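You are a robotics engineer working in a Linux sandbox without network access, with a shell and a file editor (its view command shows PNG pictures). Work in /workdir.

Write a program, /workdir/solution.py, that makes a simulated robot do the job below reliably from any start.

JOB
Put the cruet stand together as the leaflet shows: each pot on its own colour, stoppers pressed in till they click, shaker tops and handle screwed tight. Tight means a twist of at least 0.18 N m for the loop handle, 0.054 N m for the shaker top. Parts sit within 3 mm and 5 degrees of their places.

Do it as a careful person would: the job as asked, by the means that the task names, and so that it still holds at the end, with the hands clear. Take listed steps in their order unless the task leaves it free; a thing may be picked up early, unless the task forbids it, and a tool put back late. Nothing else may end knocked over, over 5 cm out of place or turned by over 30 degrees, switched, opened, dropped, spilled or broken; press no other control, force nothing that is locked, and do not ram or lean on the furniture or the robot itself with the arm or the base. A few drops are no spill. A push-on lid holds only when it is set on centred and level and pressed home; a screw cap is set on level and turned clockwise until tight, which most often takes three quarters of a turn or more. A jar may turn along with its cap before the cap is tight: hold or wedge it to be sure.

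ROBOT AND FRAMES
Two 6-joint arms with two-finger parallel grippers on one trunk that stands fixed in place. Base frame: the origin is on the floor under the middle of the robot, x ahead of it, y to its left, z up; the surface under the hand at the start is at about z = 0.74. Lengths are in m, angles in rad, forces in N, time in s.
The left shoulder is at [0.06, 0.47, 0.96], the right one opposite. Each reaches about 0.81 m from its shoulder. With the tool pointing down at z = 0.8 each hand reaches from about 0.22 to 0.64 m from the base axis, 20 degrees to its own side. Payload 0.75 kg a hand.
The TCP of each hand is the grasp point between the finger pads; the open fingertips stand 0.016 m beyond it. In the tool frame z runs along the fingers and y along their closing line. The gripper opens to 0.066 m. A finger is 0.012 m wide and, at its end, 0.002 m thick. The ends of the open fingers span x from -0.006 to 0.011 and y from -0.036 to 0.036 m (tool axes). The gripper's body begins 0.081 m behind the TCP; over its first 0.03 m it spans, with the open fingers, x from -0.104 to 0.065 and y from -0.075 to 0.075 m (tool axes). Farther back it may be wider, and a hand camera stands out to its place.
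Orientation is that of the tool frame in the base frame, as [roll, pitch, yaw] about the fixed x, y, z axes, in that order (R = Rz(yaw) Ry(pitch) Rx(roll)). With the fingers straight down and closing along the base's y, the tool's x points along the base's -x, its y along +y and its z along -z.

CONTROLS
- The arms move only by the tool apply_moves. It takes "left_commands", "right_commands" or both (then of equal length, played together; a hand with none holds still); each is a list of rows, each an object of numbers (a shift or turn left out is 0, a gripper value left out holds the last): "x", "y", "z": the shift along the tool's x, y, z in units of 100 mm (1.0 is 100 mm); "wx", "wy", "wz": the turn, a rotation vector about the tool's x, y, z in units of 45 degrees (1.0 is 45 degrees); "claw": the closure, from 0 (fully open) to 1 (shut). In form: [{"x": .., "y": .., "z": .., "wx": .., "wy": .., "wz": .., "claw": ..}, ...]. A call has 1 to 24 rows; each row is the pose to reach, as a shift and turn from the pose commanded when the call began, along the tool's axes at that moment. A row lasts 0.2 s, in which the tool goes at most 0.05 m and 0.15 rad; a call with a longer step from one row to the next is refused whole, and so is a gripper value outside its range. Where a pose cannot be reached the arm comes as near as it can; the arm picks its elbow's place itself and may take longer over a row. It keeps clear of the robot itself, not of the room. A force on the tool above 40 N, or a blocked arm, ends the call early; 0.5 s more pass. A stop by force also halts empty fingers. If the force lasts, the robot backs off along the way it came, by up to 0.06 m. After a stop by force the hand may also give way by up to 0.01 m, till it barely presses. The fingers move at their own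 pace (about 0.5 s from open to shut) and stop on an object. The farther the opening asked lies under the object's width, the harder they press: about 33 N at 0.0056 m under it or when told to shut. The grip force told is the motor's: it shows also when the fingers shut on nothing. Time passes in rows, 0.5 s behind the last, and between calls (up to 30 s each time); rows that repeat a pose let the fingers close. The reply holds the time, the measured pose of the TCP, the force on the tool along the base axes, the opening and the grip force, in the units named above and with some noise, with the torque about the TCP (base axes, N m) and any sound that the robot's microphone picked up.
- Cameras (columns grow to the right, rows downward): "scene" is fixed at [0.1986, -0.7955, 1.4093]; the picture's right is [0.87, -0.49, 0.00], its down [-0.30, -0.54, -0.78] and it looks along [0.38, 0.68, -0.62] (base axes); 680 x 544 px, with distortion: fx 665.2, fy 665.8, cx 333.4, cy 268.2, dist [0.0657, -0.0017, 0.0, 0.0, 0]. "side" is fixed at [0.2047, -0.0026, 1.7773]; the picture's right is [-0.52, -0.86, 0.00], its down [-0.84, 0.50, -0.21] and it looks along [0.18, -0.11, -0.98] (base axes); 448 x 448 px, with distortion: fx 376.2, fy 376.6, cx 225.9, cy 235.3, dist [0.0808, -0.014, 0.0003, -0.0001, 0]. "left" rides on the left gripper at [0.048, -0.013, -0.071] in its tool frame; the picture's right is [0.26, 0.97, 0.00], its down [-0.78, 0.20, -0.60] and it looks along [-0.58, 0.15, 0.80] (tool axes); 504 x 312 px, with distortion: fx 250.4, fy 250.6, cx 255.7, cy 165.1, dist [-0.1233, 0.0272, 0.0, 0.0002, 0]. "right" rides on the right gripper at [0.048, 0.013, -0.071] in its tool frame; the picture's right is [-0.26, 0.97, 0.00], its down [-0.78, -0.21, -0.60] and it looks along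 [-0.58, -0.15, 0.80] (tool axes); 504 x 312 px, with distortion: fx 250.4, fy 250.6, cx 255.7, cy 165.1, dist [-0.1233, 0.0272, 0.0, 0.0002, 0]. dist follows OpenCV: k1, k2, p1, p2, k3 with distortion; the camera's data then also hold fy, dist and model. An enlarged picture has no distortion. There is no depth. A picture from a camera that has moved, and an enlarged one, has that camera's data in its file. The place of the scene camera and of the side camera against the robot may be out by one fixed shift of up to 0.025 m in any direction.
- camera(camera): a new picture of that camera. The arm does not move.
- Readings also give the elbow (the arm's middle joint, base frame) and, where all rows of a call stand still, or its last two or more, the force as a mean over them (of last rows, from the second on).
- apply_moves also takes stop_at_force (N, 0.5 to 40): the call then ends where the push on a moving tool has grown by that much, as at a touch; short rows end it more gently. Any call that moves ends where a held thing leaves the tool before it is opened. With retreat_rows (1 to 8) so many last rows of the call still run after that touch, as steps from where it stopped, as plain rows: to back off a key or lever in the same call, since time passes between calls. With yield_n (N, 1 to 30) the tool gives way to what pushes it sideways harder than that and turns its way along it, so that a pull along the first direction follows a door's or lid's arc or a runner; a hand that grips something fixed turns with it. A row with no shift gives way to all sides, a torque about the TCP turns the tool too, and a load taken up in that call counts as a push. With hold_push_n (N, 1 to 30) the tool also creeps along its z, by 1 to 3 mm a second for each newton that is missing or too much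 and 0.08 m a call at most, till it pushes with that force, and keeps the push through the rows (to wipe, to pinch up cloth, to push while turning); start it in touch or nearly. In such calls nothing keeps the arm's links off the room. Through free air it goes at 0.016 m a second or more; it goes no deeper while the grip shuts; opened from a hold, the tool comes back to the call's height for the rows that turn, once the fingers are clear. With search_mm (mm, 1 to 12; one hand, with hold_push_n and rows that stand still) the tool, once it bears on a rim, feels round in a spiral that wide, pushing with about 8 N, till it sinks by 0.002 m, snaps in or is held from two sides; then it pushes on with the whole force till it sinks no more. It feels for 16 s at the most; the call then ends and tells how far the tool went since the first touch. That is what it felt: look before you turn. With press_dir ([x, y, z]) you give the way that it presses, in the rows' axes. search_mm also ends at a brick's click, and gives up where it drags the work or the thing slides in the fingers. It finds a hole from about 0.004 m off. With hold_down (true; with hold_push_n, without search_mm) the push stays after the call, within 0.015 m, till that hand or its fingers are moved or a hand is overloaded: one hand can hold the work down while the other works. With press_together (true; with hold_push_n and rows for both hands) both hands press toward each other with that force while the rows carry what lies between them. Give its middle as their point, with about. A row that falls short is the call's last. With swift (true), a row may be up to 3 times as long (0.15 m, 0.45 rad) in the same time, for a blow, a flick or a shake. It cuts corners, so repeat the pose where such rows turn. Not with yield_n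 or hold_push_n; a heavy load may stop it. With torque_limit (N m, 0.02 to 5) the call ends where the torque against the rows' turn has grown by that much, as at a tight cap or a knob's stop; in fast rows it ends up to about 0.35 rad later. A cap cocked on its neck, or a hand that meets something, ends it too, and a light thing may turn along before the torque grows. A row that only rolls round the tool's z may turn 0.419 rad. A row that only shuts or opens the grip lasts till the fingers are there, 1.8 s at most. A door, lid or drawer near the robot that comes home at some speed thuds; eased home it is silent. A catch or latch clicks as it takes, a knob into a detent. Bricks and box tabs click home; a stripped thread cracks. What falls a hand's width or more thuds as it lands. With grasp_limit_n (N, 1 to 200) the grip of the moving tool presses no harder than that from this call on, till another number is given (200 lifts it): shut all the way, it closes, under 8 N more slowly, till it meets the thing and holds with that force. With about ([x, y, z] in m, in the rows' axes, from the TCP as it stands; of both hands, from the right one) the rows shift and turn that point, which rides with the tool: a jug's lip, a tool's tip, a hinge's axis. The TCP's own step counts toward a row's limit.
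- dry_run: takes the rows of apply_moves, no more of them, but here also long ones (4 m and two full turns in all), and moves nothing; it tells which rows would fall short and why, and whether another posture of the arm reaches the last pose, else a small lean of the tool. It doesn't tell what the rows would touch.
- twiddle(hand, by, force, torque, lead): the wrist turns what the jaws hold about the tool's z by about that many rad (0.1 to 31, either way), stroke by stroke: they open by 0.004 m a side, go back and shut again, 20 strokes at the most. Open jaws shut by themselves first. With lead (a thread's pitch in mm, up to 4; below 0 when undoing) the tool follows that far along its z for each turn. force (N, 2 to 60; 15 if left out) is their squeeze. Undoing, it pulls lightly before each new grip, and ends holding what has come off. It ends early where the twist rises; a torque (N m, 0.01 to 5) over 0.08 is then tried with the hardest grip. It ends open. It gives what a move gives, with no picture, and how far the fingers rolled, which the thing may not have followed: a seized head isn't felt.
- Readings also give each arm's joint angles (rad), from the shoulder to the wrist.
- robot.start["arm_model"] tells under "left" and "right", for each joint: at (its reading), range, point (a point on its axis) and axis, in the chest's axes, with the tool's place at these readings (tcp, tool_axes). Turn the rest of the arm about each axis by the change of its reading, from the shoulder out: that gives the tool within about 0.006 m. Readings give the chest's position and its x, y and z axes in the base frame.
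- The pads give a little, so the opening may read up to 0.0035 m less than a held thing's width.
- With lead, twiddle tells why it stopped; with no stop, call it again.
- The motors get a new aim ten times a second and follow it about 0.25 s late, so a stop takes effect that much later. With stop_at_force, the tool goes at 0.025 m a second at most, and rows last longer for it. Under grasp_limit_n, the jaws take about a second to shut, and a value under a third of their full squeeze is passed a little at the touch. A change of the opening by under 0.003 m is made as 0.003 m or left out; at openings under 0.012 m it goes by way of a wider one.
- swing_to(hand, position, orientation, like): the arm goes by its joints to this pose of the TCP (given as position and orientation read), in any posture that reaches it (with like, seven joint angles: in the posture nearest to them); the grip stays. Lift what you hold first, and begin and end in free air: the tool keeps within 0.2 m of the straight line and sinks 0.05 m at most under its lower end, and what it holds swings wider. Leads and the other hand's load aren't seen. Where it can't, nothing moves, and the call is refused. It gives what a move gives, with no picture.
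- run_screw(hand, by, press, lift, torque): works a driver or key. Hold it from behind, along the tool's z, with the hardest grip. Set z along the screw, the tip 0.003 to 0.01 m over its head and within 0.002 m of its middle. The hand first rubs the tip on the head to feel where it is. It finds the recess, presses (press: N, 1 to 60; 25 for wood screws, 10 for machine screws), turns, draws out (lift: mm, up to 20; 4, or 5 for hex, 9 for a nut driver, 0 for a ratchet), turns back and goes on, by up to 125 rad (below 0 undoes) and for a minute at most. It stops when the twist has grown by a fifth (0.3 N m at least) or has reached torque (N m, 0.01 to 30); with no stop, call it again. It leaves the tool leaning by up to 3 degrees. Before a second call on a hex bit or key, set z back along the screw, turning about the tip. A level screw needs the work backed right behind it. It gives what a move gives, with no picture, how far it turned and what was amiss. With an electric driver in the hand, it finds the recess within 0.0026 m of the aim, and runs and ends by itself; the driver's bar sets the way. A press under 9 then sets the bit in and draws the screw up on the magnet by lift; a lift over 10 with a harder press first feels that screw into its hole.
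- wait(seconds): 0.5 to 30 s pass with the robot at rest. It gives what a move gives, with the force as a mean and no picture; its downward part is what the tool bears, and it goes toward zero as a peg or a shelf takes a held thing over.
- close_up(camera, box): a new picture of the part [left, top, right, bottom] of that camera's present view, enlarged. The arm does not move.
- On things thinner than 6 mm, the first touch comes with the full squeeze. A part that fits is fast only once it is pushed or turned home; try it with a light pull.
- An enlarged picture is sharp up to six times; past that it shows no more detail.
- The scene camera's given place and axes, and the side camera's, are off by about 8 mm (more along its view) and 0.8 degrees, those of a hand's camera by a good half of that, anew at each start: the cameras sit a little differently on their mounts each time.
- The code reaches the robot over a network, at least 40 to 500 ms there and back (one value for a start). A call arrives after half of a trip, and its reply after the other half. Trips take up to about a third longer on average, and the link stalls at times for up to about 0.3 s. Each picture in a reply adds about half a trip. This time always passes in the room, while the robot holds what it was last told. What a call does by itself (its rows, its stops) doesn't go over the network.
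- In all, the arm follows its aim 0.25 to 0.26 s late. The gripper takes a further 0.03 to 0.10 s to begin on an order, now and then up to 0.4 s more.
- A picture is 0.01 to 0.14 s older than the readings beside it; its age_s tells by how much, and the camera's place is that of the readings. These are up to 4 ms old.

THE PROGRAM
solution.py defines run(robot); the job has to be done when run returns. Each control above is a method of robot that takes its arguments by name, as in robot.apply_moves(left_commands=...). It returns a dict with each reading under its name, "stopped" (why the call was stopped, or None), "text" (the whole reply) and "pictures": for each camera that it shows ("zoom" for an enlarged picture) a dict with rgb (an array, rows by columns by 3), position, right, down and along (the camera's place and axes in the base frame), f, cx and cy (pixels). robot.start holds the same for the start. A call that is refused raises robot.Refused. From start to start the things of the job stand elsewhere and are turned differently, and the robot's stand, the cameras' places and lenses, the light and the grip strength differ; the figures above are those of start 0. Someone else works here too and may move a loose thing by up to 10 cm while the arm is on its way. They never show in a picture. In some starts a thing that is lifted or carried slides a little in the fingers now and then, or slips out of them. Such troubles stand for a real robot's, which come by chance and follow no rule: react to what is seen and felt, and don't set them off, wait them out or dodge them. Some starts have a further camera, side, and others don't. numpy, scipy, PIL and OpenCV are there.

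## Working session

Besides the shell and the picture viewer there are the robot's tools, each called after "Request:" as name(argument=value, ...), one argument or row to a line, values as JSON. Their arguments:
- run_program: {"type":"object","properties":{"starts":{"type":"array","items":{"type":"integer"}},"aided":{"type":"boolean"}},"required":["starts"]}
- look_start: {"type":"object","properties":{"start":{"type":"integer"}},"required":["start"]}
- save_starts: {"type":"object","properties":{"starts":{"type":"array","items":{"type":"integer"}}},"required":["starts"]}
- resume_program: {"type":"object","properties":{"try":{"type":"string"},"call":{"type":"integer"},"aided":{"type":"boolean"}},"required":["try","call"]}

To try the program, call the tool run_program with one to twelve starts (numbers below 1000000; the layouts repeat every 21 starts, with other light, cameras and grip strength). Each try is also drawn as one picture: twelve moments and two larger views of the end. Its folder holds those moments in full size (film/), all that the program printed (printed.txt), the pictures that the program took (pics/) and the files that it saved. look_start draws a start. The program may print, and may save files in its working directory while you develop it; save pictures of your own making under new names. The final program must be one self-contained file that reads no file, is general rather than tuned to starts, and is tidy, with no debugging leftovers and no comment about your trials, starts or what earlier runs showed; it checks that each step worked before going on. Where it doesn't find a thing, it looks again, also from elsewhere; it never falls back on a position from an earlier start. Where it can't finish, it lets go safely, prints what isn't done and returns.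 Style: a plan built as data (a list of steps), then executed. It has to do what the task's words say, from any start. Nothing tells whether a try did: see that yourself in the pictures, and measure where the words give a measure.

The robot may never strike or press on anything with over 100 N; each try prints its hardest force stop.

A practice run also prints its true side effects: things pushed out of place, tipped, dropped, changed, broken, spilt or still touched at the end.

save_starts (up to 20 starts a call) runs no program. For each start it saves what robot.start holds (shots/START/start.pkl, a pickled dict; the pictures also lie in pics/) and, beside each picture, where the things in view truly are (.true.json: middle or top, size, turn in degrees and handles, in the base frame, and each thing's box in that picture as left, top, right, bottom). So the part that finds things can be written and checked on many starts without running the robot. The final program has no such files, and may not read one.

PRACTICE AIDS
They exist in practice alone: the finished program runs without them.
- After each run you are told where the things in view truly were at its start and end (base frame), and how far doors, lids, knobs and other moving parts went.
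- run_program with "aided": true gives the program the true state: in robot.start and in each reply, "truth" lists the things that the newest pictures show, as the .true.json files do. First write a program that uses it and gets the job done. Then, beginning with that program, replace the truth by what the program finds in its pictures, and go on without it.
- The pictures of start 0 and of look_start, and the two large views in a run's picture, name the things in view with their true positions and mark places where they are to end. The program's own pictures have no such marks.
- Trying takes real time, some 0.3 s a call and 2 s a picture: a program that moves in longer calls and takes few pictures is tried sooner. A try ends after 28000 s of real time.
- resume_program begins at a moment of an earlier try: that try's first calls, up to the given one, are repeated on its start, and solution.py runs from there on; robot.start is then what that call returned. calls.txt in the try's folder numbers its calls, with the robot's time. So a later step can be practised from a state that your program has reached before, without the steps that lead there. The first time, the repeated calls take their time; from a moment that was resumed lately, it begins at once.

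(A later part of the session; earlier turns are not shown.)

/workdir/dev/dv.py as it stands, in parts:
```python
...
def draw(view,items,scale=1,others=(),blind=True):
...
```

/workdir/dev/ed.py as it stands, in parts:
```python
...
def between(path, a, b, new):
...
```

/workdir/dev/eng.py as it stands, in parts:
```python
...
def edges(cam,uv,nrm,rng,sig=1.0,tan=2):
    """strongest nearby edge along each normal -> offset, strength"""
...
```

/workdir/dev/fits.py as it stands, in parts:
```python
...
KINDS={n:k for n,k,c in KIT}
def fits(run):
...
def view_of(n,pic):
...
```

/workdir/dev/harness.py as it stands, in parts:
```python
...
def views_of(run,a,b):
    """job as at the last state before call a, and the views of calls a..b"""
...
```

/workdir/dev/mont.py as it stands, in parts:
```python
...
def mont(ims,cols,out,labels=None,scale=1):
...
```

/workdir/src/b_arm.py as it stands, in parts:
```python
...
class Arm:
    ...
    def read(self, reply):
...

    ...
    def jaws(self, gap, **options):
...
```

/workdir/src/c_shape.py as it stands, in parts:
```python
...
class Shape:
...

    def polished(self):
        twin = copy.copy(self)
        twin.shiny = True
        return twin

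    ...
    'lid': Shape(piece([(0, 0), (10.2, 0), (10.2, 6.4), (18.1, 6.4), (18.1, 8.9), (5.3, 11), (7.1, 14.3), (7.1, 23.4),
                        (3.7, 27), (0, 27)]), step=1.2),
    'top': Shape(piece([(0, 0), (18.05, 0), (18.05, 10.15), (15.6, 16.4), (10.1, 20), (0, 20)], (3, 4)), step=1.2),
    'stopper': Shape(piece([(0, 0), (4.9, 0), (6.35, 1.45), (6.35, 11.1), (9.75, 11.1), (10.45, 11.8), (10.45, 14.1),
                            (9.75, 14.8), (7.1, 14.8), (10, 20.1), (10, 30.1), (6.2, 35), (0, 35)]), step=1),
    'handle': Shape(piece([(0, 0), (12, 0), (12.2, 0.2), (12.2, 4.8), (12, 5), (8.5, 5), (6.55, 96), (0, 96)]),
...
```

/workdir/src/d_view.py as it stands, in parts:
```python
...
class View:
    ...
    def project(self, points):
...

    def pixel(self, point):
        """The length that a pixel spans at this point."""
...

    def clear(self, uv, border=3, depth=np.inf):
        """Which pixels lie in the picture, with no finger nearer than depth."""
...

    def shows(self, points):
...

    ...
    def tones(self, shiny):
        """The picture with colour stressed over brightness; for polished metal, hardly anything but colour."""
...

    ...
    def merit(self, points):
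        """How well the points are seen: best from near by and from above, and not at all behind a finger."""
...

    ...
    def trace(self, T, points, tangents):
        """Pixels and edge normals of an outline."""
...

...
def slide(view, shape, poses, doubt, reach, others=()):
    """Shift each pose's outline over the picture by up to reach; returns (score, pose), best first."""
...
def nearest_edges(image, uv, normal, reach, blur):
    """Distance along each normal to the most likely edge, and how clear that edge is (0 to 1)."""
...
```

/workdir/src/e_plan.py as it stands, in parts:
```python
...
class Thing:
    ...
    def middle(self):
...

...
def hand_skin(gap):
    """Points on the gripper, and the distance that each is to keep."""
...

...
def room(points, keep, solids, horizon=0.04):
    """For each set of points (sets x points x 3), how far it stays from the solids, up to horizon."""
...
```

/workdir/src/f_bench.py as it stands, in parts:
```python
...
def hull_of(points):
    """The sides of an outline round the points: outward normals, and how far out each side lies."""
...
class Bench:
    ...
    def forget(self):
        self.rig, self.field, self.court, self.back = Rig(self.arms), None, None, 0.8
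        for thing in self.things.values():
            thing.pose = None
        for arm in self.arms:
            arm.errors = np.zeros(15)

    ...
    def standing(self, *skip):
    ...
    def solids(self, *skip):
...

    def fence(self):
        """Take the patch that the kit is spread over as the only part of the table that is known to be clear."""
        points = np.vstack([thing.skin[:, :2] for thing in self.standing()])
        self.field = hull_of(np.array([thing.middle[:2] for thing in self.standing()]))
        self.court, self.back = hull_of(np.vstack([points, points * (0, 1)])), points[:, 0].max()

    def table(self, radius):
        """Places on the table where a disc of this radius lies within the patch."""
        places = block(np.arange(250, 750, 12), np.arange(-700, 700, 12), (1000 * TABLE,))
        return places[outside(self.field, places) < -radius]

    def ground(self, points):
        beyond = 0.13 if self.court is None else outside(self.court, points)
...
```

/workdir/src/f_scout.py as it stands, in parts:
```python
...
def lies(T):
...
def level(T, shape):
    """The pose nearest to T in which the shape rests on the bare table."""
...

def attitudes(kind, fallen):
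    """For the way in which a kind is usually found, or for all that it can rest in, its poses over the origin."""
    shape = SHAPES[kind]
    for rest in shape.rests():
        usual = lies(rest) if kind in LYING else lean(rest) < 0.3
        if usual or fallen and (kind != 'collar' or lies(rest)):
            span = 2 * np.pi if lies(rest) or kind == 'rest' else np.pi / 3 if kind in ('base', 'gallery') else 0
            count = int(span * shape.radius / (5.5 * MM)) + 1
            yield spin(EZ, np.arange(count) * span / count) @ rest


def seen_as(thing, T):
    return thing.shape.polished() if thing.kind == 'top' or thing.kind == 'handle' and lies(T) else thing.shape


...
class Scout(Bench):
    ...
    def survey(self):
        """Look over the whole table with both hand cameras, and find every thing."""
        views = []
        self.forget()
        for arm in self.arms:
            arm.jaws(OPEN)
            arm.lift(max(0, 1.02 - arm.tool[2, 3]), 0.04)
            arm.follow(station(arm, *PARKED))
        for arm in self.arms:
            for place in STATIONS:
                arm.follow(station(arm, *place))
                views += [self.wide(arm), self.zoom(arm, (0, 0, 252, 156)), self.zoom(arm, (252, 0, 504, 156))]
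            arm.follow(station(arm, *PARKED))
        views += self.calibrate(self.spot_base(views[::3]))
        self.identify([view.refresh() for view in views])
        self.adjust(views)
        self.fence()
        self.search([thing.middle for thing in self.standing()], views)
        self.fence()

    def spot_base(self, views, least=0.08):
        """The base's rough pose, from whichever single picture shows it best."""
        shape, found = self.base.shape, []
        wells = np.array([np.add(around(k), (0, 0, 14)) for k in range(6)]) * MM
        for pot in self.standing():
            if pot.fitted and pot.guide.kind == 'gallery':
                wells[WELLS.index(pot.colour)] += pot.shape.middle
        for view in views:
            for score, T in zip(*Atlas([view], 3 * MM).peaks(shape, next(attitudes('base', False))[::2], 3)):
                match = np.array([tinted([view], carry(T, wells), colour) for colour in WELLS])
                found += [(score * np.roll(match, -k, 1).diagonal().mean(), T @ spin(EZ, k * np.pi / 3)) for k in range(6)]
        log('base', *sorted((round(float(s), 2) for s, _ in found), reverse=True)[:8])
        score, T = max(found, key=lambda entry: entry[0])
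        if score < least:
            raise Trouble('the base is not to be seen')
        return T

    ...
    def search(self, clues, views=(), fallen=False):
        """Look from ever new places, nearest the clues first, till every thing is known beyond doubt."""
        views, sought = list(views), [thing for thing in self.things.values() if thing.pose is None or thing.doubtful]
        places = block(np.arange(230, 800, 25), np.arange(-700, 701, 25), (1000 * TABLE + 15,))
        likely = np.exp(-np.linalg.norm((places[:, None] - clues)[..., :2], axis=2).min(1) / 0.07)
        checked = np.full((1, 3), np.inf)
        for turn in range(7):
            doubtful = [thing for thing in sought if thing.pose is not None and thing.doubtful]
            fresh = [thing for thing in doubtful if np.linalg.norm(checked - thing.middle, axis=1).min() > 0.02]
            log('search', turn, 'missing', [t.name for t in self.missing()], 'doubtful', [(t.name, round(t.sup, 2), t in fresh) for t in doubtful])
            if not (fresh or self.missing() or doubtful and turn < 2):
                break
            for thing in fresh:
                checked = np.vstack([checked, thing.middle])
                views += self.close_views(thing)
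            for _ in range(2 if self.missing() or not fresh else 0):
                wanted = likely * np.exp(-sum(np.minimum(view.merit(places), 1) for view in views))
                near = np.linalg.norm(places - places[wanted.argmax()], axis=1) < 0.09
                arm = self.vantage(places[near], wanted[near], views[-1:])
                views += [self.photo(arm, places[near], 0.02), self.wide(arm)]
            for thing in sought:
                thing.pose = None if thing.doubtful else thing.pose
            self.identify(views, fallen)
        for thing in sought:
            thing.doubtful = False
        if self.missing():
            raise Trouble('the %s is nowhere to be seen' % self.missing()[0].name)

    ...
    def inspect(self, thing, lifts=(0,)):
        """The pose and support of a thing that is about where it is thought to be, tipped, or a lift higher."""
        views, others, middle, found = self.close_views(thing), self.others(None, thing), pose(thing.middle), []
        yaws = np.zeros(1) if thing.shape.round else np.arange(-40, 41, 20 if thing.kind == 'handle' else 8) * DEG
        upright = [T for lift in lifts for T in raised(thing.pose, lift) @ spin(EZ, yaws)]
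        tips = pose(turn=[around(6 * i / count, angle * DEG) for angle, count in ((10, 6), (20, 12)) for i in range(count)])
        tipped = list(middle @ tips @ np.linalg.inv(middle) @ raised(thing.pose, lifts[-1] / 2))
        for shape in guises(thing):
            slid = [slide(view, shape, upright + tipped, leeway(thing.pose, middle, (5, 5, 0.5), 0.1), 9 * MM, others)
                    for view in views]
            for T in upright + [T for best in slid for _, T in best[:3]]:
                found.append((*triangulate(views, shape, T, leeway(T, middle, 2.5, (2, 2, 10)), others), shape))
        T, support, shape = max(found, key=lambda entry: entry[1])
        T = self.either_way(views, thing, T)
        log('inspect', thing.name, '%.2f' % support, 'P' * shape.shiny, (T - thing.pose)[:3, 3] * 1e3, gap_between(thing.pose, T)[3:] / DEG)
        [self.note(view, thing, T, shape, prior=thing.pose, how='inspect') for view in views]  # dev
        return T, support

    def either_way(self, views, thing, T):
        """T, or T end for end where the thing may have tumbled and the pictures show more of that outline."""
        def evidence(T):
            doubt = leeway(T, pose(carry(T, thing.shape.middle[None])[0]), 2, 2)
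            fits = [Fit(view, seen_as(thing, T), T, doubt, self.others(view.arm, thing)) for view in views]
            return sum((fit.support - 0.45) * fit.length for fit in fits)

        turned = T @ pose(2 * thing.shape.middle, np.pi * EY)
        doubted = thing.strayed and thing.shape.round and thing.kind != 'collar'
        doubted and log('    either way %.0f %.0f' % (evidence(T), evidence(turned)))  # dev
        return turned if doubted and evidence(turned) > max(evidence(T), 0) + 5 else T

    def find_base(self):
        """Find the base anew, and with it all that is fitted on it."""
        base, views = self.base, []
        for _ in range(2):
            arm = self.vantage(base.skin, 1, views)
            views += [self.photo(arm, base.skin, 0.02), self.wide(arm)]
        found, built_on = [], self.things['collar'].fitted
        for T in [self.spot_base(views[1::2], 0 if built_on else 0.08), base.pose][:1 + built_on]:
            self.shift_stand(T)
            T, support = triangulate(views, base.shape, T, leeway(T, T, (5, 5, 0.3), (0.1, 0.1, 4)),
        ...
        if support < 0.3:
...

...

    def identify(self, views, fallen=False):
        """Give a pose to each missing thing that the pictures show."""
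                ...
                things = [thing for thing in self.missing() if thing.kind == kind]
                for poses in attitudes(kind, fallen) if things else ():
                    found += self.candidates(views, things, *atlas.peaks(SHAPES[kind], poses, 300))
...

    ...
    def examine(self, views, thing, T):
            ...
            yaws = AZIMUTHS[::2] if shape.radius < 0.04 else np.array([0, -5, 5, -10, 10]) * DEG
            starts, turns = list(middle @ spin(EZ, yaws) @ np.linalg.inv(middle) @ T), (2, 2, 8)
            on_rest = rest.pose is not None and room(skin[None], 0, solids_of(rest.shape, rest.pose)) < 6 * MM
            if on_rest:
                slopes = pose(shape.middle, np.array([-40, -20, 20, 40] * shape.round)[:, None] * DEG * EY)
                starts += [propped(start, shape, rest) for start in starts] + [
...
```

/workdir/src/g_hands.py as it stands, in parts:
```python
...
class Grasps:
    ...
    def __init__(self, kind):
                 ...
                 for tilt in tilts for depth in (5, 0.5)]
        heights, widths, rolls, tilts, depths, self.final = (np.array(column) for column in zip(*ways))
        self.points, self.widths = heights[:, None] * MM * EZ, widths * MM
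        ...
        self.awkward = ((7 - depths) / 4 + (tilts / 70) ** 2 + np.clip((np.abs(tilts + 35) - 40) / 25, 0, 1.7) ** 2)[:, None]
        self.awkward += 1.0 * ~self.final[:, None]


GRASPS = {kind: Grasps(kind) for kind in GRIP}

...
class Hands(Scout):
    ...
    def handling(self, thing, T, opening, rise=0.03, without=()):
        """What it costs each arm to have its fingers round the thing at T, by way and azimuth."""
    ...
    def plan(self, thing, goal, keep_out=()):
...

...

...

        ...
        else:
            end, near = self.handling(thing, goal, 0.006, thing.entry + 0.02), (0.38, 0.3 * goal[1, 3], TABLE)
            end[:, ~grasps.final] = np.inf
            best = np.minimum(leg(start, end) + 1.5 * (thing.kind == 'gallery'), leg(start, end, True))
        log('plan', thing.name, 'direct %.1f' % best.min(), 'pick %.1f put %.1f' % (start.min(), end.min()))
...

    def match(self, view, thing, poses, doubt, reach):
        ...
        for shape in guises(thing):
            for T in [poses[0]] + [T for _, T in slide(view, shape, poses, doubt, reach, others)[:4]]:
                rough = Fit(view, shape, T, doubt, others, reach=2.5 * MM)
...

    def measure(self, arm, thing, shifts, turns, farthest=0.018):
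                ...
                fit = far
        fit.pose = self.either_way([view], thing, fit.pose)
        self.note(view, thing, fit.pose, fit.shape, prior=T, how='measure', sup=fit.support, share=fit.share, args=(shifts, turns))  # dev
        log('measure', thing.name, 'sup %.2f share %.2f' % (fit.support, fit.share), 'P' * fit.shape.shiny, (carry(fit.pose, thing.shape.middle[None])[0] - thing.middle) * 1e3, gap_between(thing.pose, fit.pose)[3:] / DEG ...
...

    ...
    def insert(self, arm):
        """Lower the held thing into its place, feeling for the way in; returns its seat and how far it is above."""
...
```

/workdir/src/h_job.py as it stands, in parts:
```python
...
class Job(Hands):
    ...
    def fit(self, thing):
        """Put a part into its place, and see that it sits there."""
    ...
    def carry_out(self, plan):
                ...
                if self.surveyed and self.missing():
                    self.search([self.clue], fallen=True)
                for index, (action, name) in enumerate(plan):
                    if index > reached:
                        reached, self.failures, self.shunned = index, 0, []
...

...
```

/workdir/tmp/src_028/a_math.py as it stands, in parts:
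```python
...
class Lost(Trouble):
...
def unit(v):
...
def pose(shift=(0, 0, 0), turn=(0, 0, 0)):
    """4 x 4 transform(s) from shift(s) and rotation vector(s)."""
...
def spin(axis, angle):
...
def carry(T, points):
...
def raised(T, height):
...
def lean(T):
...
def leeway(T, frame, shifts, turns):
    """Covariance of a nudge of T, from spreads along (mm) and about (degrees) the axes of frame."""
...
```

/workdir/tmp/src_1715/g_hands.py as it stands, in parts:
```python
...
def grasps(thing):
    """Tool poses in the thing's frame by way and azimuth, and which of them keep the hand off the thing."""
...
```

View /workdir/tmp/m.png

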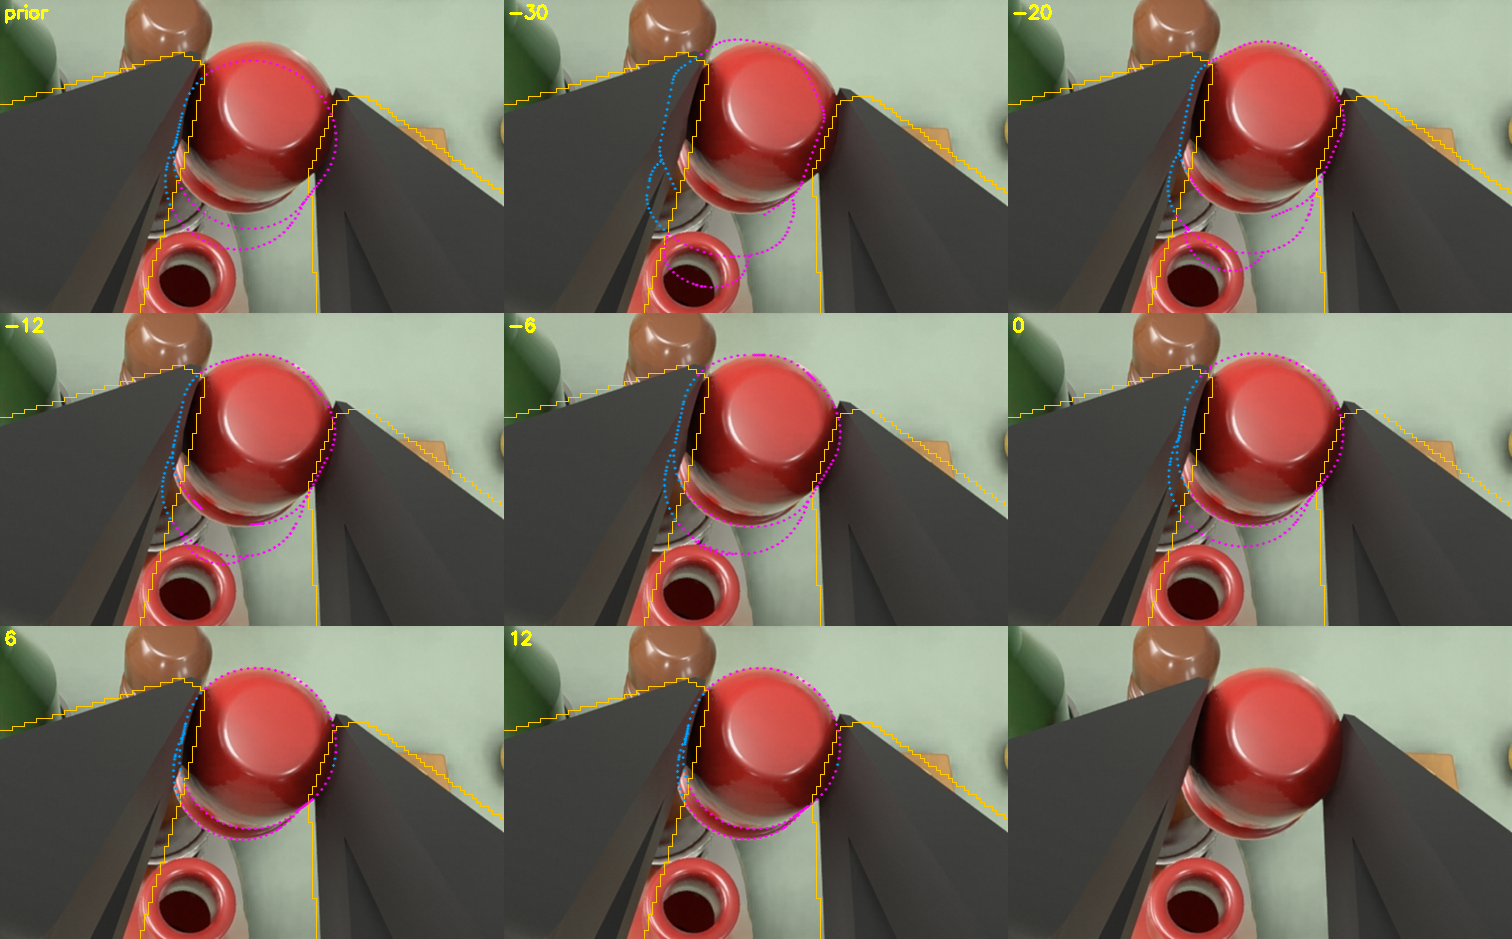

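```bash
cd /workdir && grep -h -A1 -B1 "HEARD.*thud" runs/02[6-9]_*/log.txt | grep -v "^--" | cut -c1-100 | awk '/HEARD/{t=$0; getline; print p " || " $0} {p=$0}' | sed 's/\[[0-9]* [0-9]*\] *//g' | cut -c1-110 | grep -v DROP | head -20; grep -h HEARD runs/02[6-9]_*/log.txt | awk '{print $4,$5,$6}' | sort | uniq -c
cat > tmp/t25.py <<'E'
import sys; sys.path[:0]=['/workdir/dev']
from fits import *; from g_hands import *
import collections
R=collections.defaultdict(list)
prof={'stopper':[(6.2,35),(10,30.1)],'lid':[(3.7,27),(7.1,23.4)]}
for run in sys.argv[1:]:
    for n,pic in fits(run):
        kind=KINDS[n['name']]
        if kind not in prof or n.get('sup',0)<.75: continue
        v=view_of(n,pic); T=n['pose']; eye=(v.eye-T[:3,3])@T[:3,:3]
        r,z=prof[kind][0]
        if unit(eye-z*MM*EZ)[2]<.5: continue
        a=np.arange(36)*10*DEG; P=np.stack([r*np.cos(a),r*np.sin(a),z+0*a],1)*MM; t=np.stack([-np.sin(a),np.cos(a),0*a],1)
        uv,nor=v.trace(T,P,t); px=v.pixel(carry(T,P)[0]); c=v.project(carry(T,P.mean(0)[None])); sg=np.sign(((uv-c)*nor).sum(1))
        off,cl=nearest_edges(v.tones(False),uv,nor,1.5*MM/px,max(1,.22*MM/px)); ok=v.shows(carry(T,P))
        R[kind,n['how']].append((np.median((off*sg)[ok])*px*1e3,np.median(np.abs(off*sg-np.median(off*sg))[ok])*px*1e3,cl[ok].mean()))
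for k,x in R.items(): print(k,len(x),np.percentile(x,[10,50,90],axis=0).T.round(2).tolist())
E
OMP_NUM_THREADS=1 python3 tmp/t25.py 028_start47 028_start50 028_start51 028_start55 028_start69 028_start83 029_start22 029_start31 029_start37
```

```text
down [-1.29  0.73  3.03] [ 0.4 -1.6 11.8] || far 0.63 after 0.63
     45 snap  
      1 thud  
('stopper', 'measure') 36 [[-0.2, 0.01, 0.13], [0.15, 0.26, 0.52], [0.67, 0.78, 0.88]]
('stopper', 'in_hand') 24 [[-0.25, -0.05, 0.09], [0.1, 0.23, 0.42], [0.82, 0.89, 0.91]]
('lid', 'measure') 23 [[0.16, 0.3, 0.46], [0.09, 0.29, 0.63], [0.83, 0.86, 0.91]]
('lid', 'in_hand') 9 [[0.17, 0.32, 0.41], [0.08, 0.17, 0.32], [0.81, 0.84, 0.9]]
```

```bash
cd /workdir && python3 - <<'E'
import sys; sys.path.insert(0,'/workdir/dev'); from ed import *
sub(C,"(3.7, 27), (0, 27)]), step=1.2)","(3.9, 27), (0, 27)], (8,)), step=1.2)")
sub(C,"(6.2, 35), (0, 35)]), step=1)","(6.2, 35), (0, 35)], (11,)), step=1)")
sub(C,"""    def polished(self):
""","""    def leaning(self, angle):
        \"\"\"The shape tipped by this angle, with its middle over the origin and its lowest point on the table.\"\"\"
        T = spin(EY, angle) @ pose(-self.middle)
        return raised(T, -carry(T, self.points)[:, 2].min())

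    def polished(self):
""")
sub(G,"slide(view, shape, poses, doubt, reach, others)[:4]]","slide(view, shape, poses, doubt, reach, others)[:4 + len(poses) // 4]]")
# vetting
between(S,"    def either_way(self, views, thing, T):","    def find_base(self):",'''    def vetted(self, views, thing, T):
        """T, tested against the two ways in which an outline can fit and still be wrong.

        A tumbled thing may lie end for end, and a thing on a neck may be gone and leave only the neck's edges."""
        def evidence(thing, T, others):
            doubt = leeway(T, pose(carry(T, thing.shape.middle[None])[0]), 2, 2)
            fits = [Fit(view, seen_as(thing, T), T, doubt, others) for view in views]
            return sum((fit.support - 0.45) * fit.length for fit in fits)

        guide, turned = thing.guide, T @ pose(2 * thing.shape.middle, np.pi * EY)
        others = self.others(None, thing, guide)
        if guide and guide.shape.round and guide.fitted and np.linalg.norm((T - thing.seat)[:3, 3]) < 0.008:
            bare = evidence(guide, guide.pose, others) - evidence(guide, guide.pose, others + [(thing.shape, T)])
            log('    bare %.0f' % bare)
            if bare > 8:
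                thing.fitted = thing.fast = False
                raise Lost(thing)
        if thing.strayed and thing.shape.round and thing.kind != 'collar':
            others = self.others(views[0].arm, thing)
            log('    either way %.0f %.0f' % (evidence(thing, T, others), evidence(thing, turned, others)))
            if evidence(thing, turned, others) > max(evidence(thing, T, others), 0) + 5:
                return turned
        return T

''')
for p in (S,G): open(p,'w').write(open(p).read()) if 0 else None
sub(S,"T = self.either_way(views, thing, T)","T = self.vetted(views, thing, T)")
sub(G,"self.either_way([view], thing, fit.pose)\n        self.note","self.vetted([view], thing, fit.pose)\n        self.note")
sub(G,"self.either_way([view], thing, fit.pose)","self.vetted([view], thing, fit.pose)")
# blind grips
sub(G,"""        self.awkward += 1.0 * ~self.final[:, None]
""","""        self.awkward += 1.0 * ~self.final[:, None]
        # With the camera underneath, it cannot see the place that the part is to go to.
        self.unfit = np.where(self.final, (tilts > 35) * (25 if kind == 'handle' else 6), np.inf)[:, None]
""")
sub(G,"""            end, near = self.handling(thing, goal, 0.006, thing.entry + 0.02), (0.38, 0.3 * goal[1, 3], TABLE)
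            end[:, ~grasps.final] = np.inf
""","""            end = self.handling(thing, goal, 0.006, thing.entry + 0.02) + grasps.unfit
            near = (0.38, 0.3 * goal[1, 3], TABLE)
""")
sub(G,"heights, widths, rolls, tilts, depths, self.final =","heights, widths, rolls, tilts, depths, final =")
sub(G,"1.0 * ~self.final[:, None]","1.0 * ~final[:, None]")
sub(G,"np.where(self.final, (tilts","np.where(final, (tilts")
# fence
between(F,"    def fence(self):","    def table(self",'''    def fence(self):
        """Take the patch that the kit is spread over as the only part of the table that is known to be clear."""
        self.field = hull_of(np.array([thing.middle[:2] for thing in self.standing()]))
        self.spread = np.vstack([thing.skin for thing in self.standing()])
        self.widen()

    def widen(self):
        """Let the hands come down over that patch, and also wherever a thing has rolled to."""
        points = np.vstack([self.spread] + [thing.skin for thing in self.standing()])[:, :2]
        self.court, self.back = hull_of(np.vstack([points, points * (0, 1)])), points[:, 0].max()

''')
sub(F,"self.rig, self.field, self.court, self.back = Rig(self.arms), None, None, 0.8","self.rig, self.back = Rig(self.arms), 0.8\n        self.field = self.spread = self.court = None")
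sub(H,"""                    self.search([self.clue], fallen=True)
""","""                    self.search([self.clue], fallen=True)
                    self.widen()
""")
# leaning attitudes
between(S,"def attitudes(kind, fallen):","def seen_as(",'''def attitudes(kind, upset):
    """For each way in which a kind may lie, its poses over the origin.

    With upset at 0 that is the usual way, at 1 any way that it rests in, at 2 also leaning on something."""
    shape = SHAPES[kind]
    rests = [rest for rest in shape.rests() if (lies(rest) if kind in LYING else lean(rest) < 0.3)
             or upset and (kind != 'collar' or lies(rest))]
    if upset > 1 and not shape.flat:
        rests += [shape.leaning(angle * DEG) for angle in (20, 37, 55, 72, 90, 108, 130, 155)]
    for rest in rests:
        span = 2 * np.pi if lies(rest) or kind == 'rest' else np.pi / 3 if kind in ('base', 'gallery') else 0
        count = int(span * shape.radius / (5.5 * MM)) + 1
        yield spin(EZ, np.arange(count) * span / count) @ rest


''')
sub(S,"next(attitudes('base', False))","next(attitudes('base', 0))")
sub(S,"def identify(self, views, fallen=False):","def identify(self, views, upset=0):")
sub(S,"attitudes(kind, fallen) if things","attitudes(kind, upset) if things")
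sub(S,"self.identify(views, fallen)","self.identify(views, fallen * (1 + (turn > 0)))")
sub(S,"""            for thing in fresh:
                checked""","""            for arm in self.arms:
                if arm.gap < 0.05 and room(carry(arm.tool, hand_skin(OPEN)[0]), 0, self.solids()) > 0.01:
                    arm.jaws(OPEN)
            for thing in fresh:
                checked""")
sub(S,"""            starts, turns = list(middle @ spin(EZ, yaws) @ np.linalg.inv(middle) @ T), (2, 2, 8)
""","""            starts, turns = list(middle @ spin(EZ, yaws) @ np.linalg.inv(middle) @ T), (2, 2, 8)
            if abs(lean(T) - lean(level(T, shape))) > 8 * DEG:
                shifts, turns = 3, 8
""")
E
cat > tmp/t23.py <<'E'
import sys; sys.path[:0]=['/workdir/dev']
from harness import *; from dv import draw; from mont import mont
LOG[:]=[print]
ims=[];lab=[]
for a,b,name in ((512,534,'vinegar cruet'),(586,607,'vinegar cruet'),(1013,1035,'first top'),(1095,1116,'first top')):
    j,V=views_of('029_start38',a,b); t=j.things[name]; t.pose=None; t0=time.time(); j.identify(V,2); print(name,'%.0f s'%(time.time()-t0))
    if t.pose is not None:
        for v in sorted(V,key=lambda v:-v.merit(t.skin).mean())[:3]: ims.append(draw(v,[(t.shape,t.pose)],1)); lab.append(str(v.number))
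mont(ims[:16],3,'tmp/m.png',lab,scale=.9)
E
sed -i 's/^    for a in b.arms: a.biases=\[x for x in getattr.*/&\n    for t in b.things.values(): t.__dict__.setdefault("strayed",False)\n    b.__dict__.setdefault("spread",np.vstack([t.skin for t in b.standing()]))/' dev/harness.py
OMP_NUM_THREADS=1 python3 tmp/t23.py
```

```text
  found vinegar cruet 0.62 [ 516.82 -198.82  790.29] 48
vinegar cruet 80 s
  found vinegar cruet 0.60 [ 517.57 -199.1   790.36] 47
vinegar cruet 80 s
first top 29 s
first top 24 s
```

View /workdir/tmp/m.png

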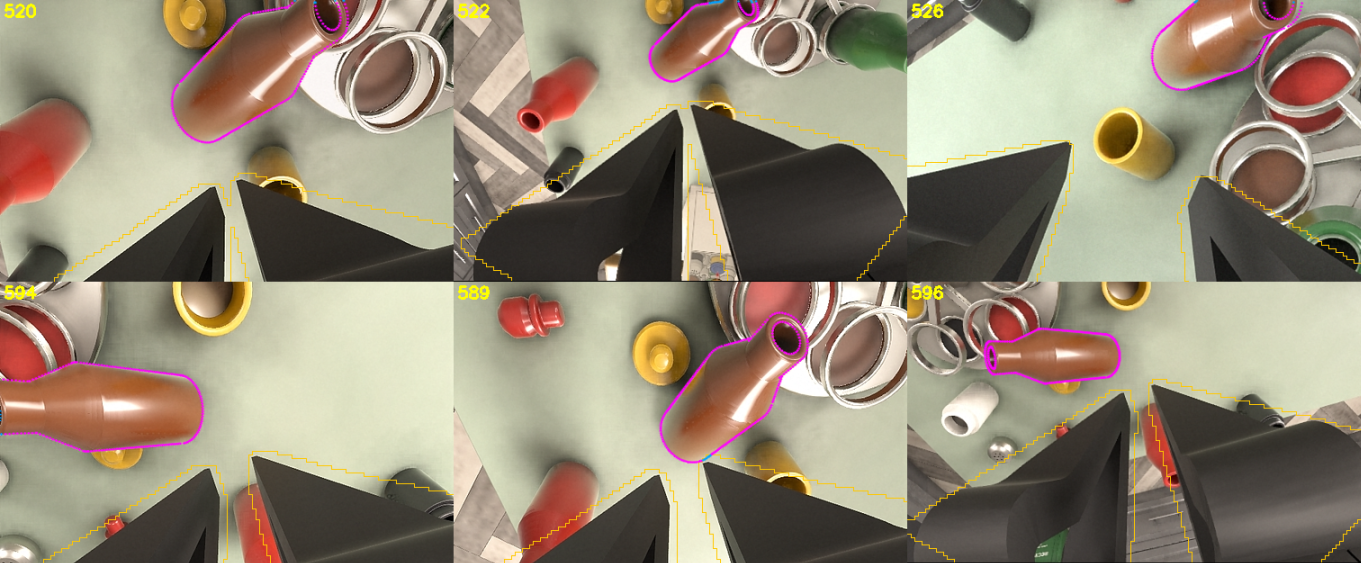

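```bash
cd /workdir; wc -l src/*.py; ls dev tmp | head -120
```

```text
   146 src/a_math.py
   189 src/b_arm.py
   187 src/c_shape.py
   365 src/d_view.py
   136 src/e_plan.py
   142 src/f_bench.py
   351 src/f_scout.py
   451 src/g_hands.py
   359 src/h_job.py
  2326 total
dev:
DIM.json
G.json
__pycache__
arm.py
at0.py
at1.py
base.py
build.py
c_shape_dims.py
cal1.py
cal2.py
cal3.py
calls.py
col.py
cov.py
det0.py
det1.py
det2.py
det3.py
detall.sh
dim.py
dim2.py
dim3.py
dim4.py
dv.py
ed.py
eng.py
fing.py
fing2.py
fitgeo.py
fits.py
geo.py
handcal.py
harness.py
hc2.py
kin.py
lay.py
lay2.py
mont.py
mt.py
mv.py
play.py
rec.py
show.py
sim.py
simall.sh
simplot.py
slip.py
st.py
st2.py
stiff.py
stiff2.py
still.py
sv.py
t0.py
t1.py
t2.py
t3.py
t4.py
t5.py
t6.py
t7.py
t8.py
t9.py
v1.py
v2.py
v3.py
veil.py
view.py
xp.py
zb.py

tmp:
C_a.pkl
C_b.pkl
a.txt
b.txt
bird_21.png
bird_22.png
bird_23.png
bird_24.png
bird_25.png
bird_26.png
bird_27.png
bird_28.png
bird_29.png
bird_30.png
bird_31.png
bird_32.png
bird_33.png
bird_34.png
bird_35.png
bird_36.png
bird_37.png
bird_38.png
bird_39.png
bird_40.png
bird_41.png
cal3_a.pkl
cal3_b.pkl
cams.pkl
cases.pkl
det_21.pkl
det_21.txt
det_22.pkl
det_22.txt
det_23.pkl
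det_23.txt
det_24.pkl
det_24.txt
det_25.pkl
det_25.txt
det_26.pkl
det_26.txt
det_27.pkl
det_27.txt
det_28.pkl
det_28.txt
det_29.pkl
```

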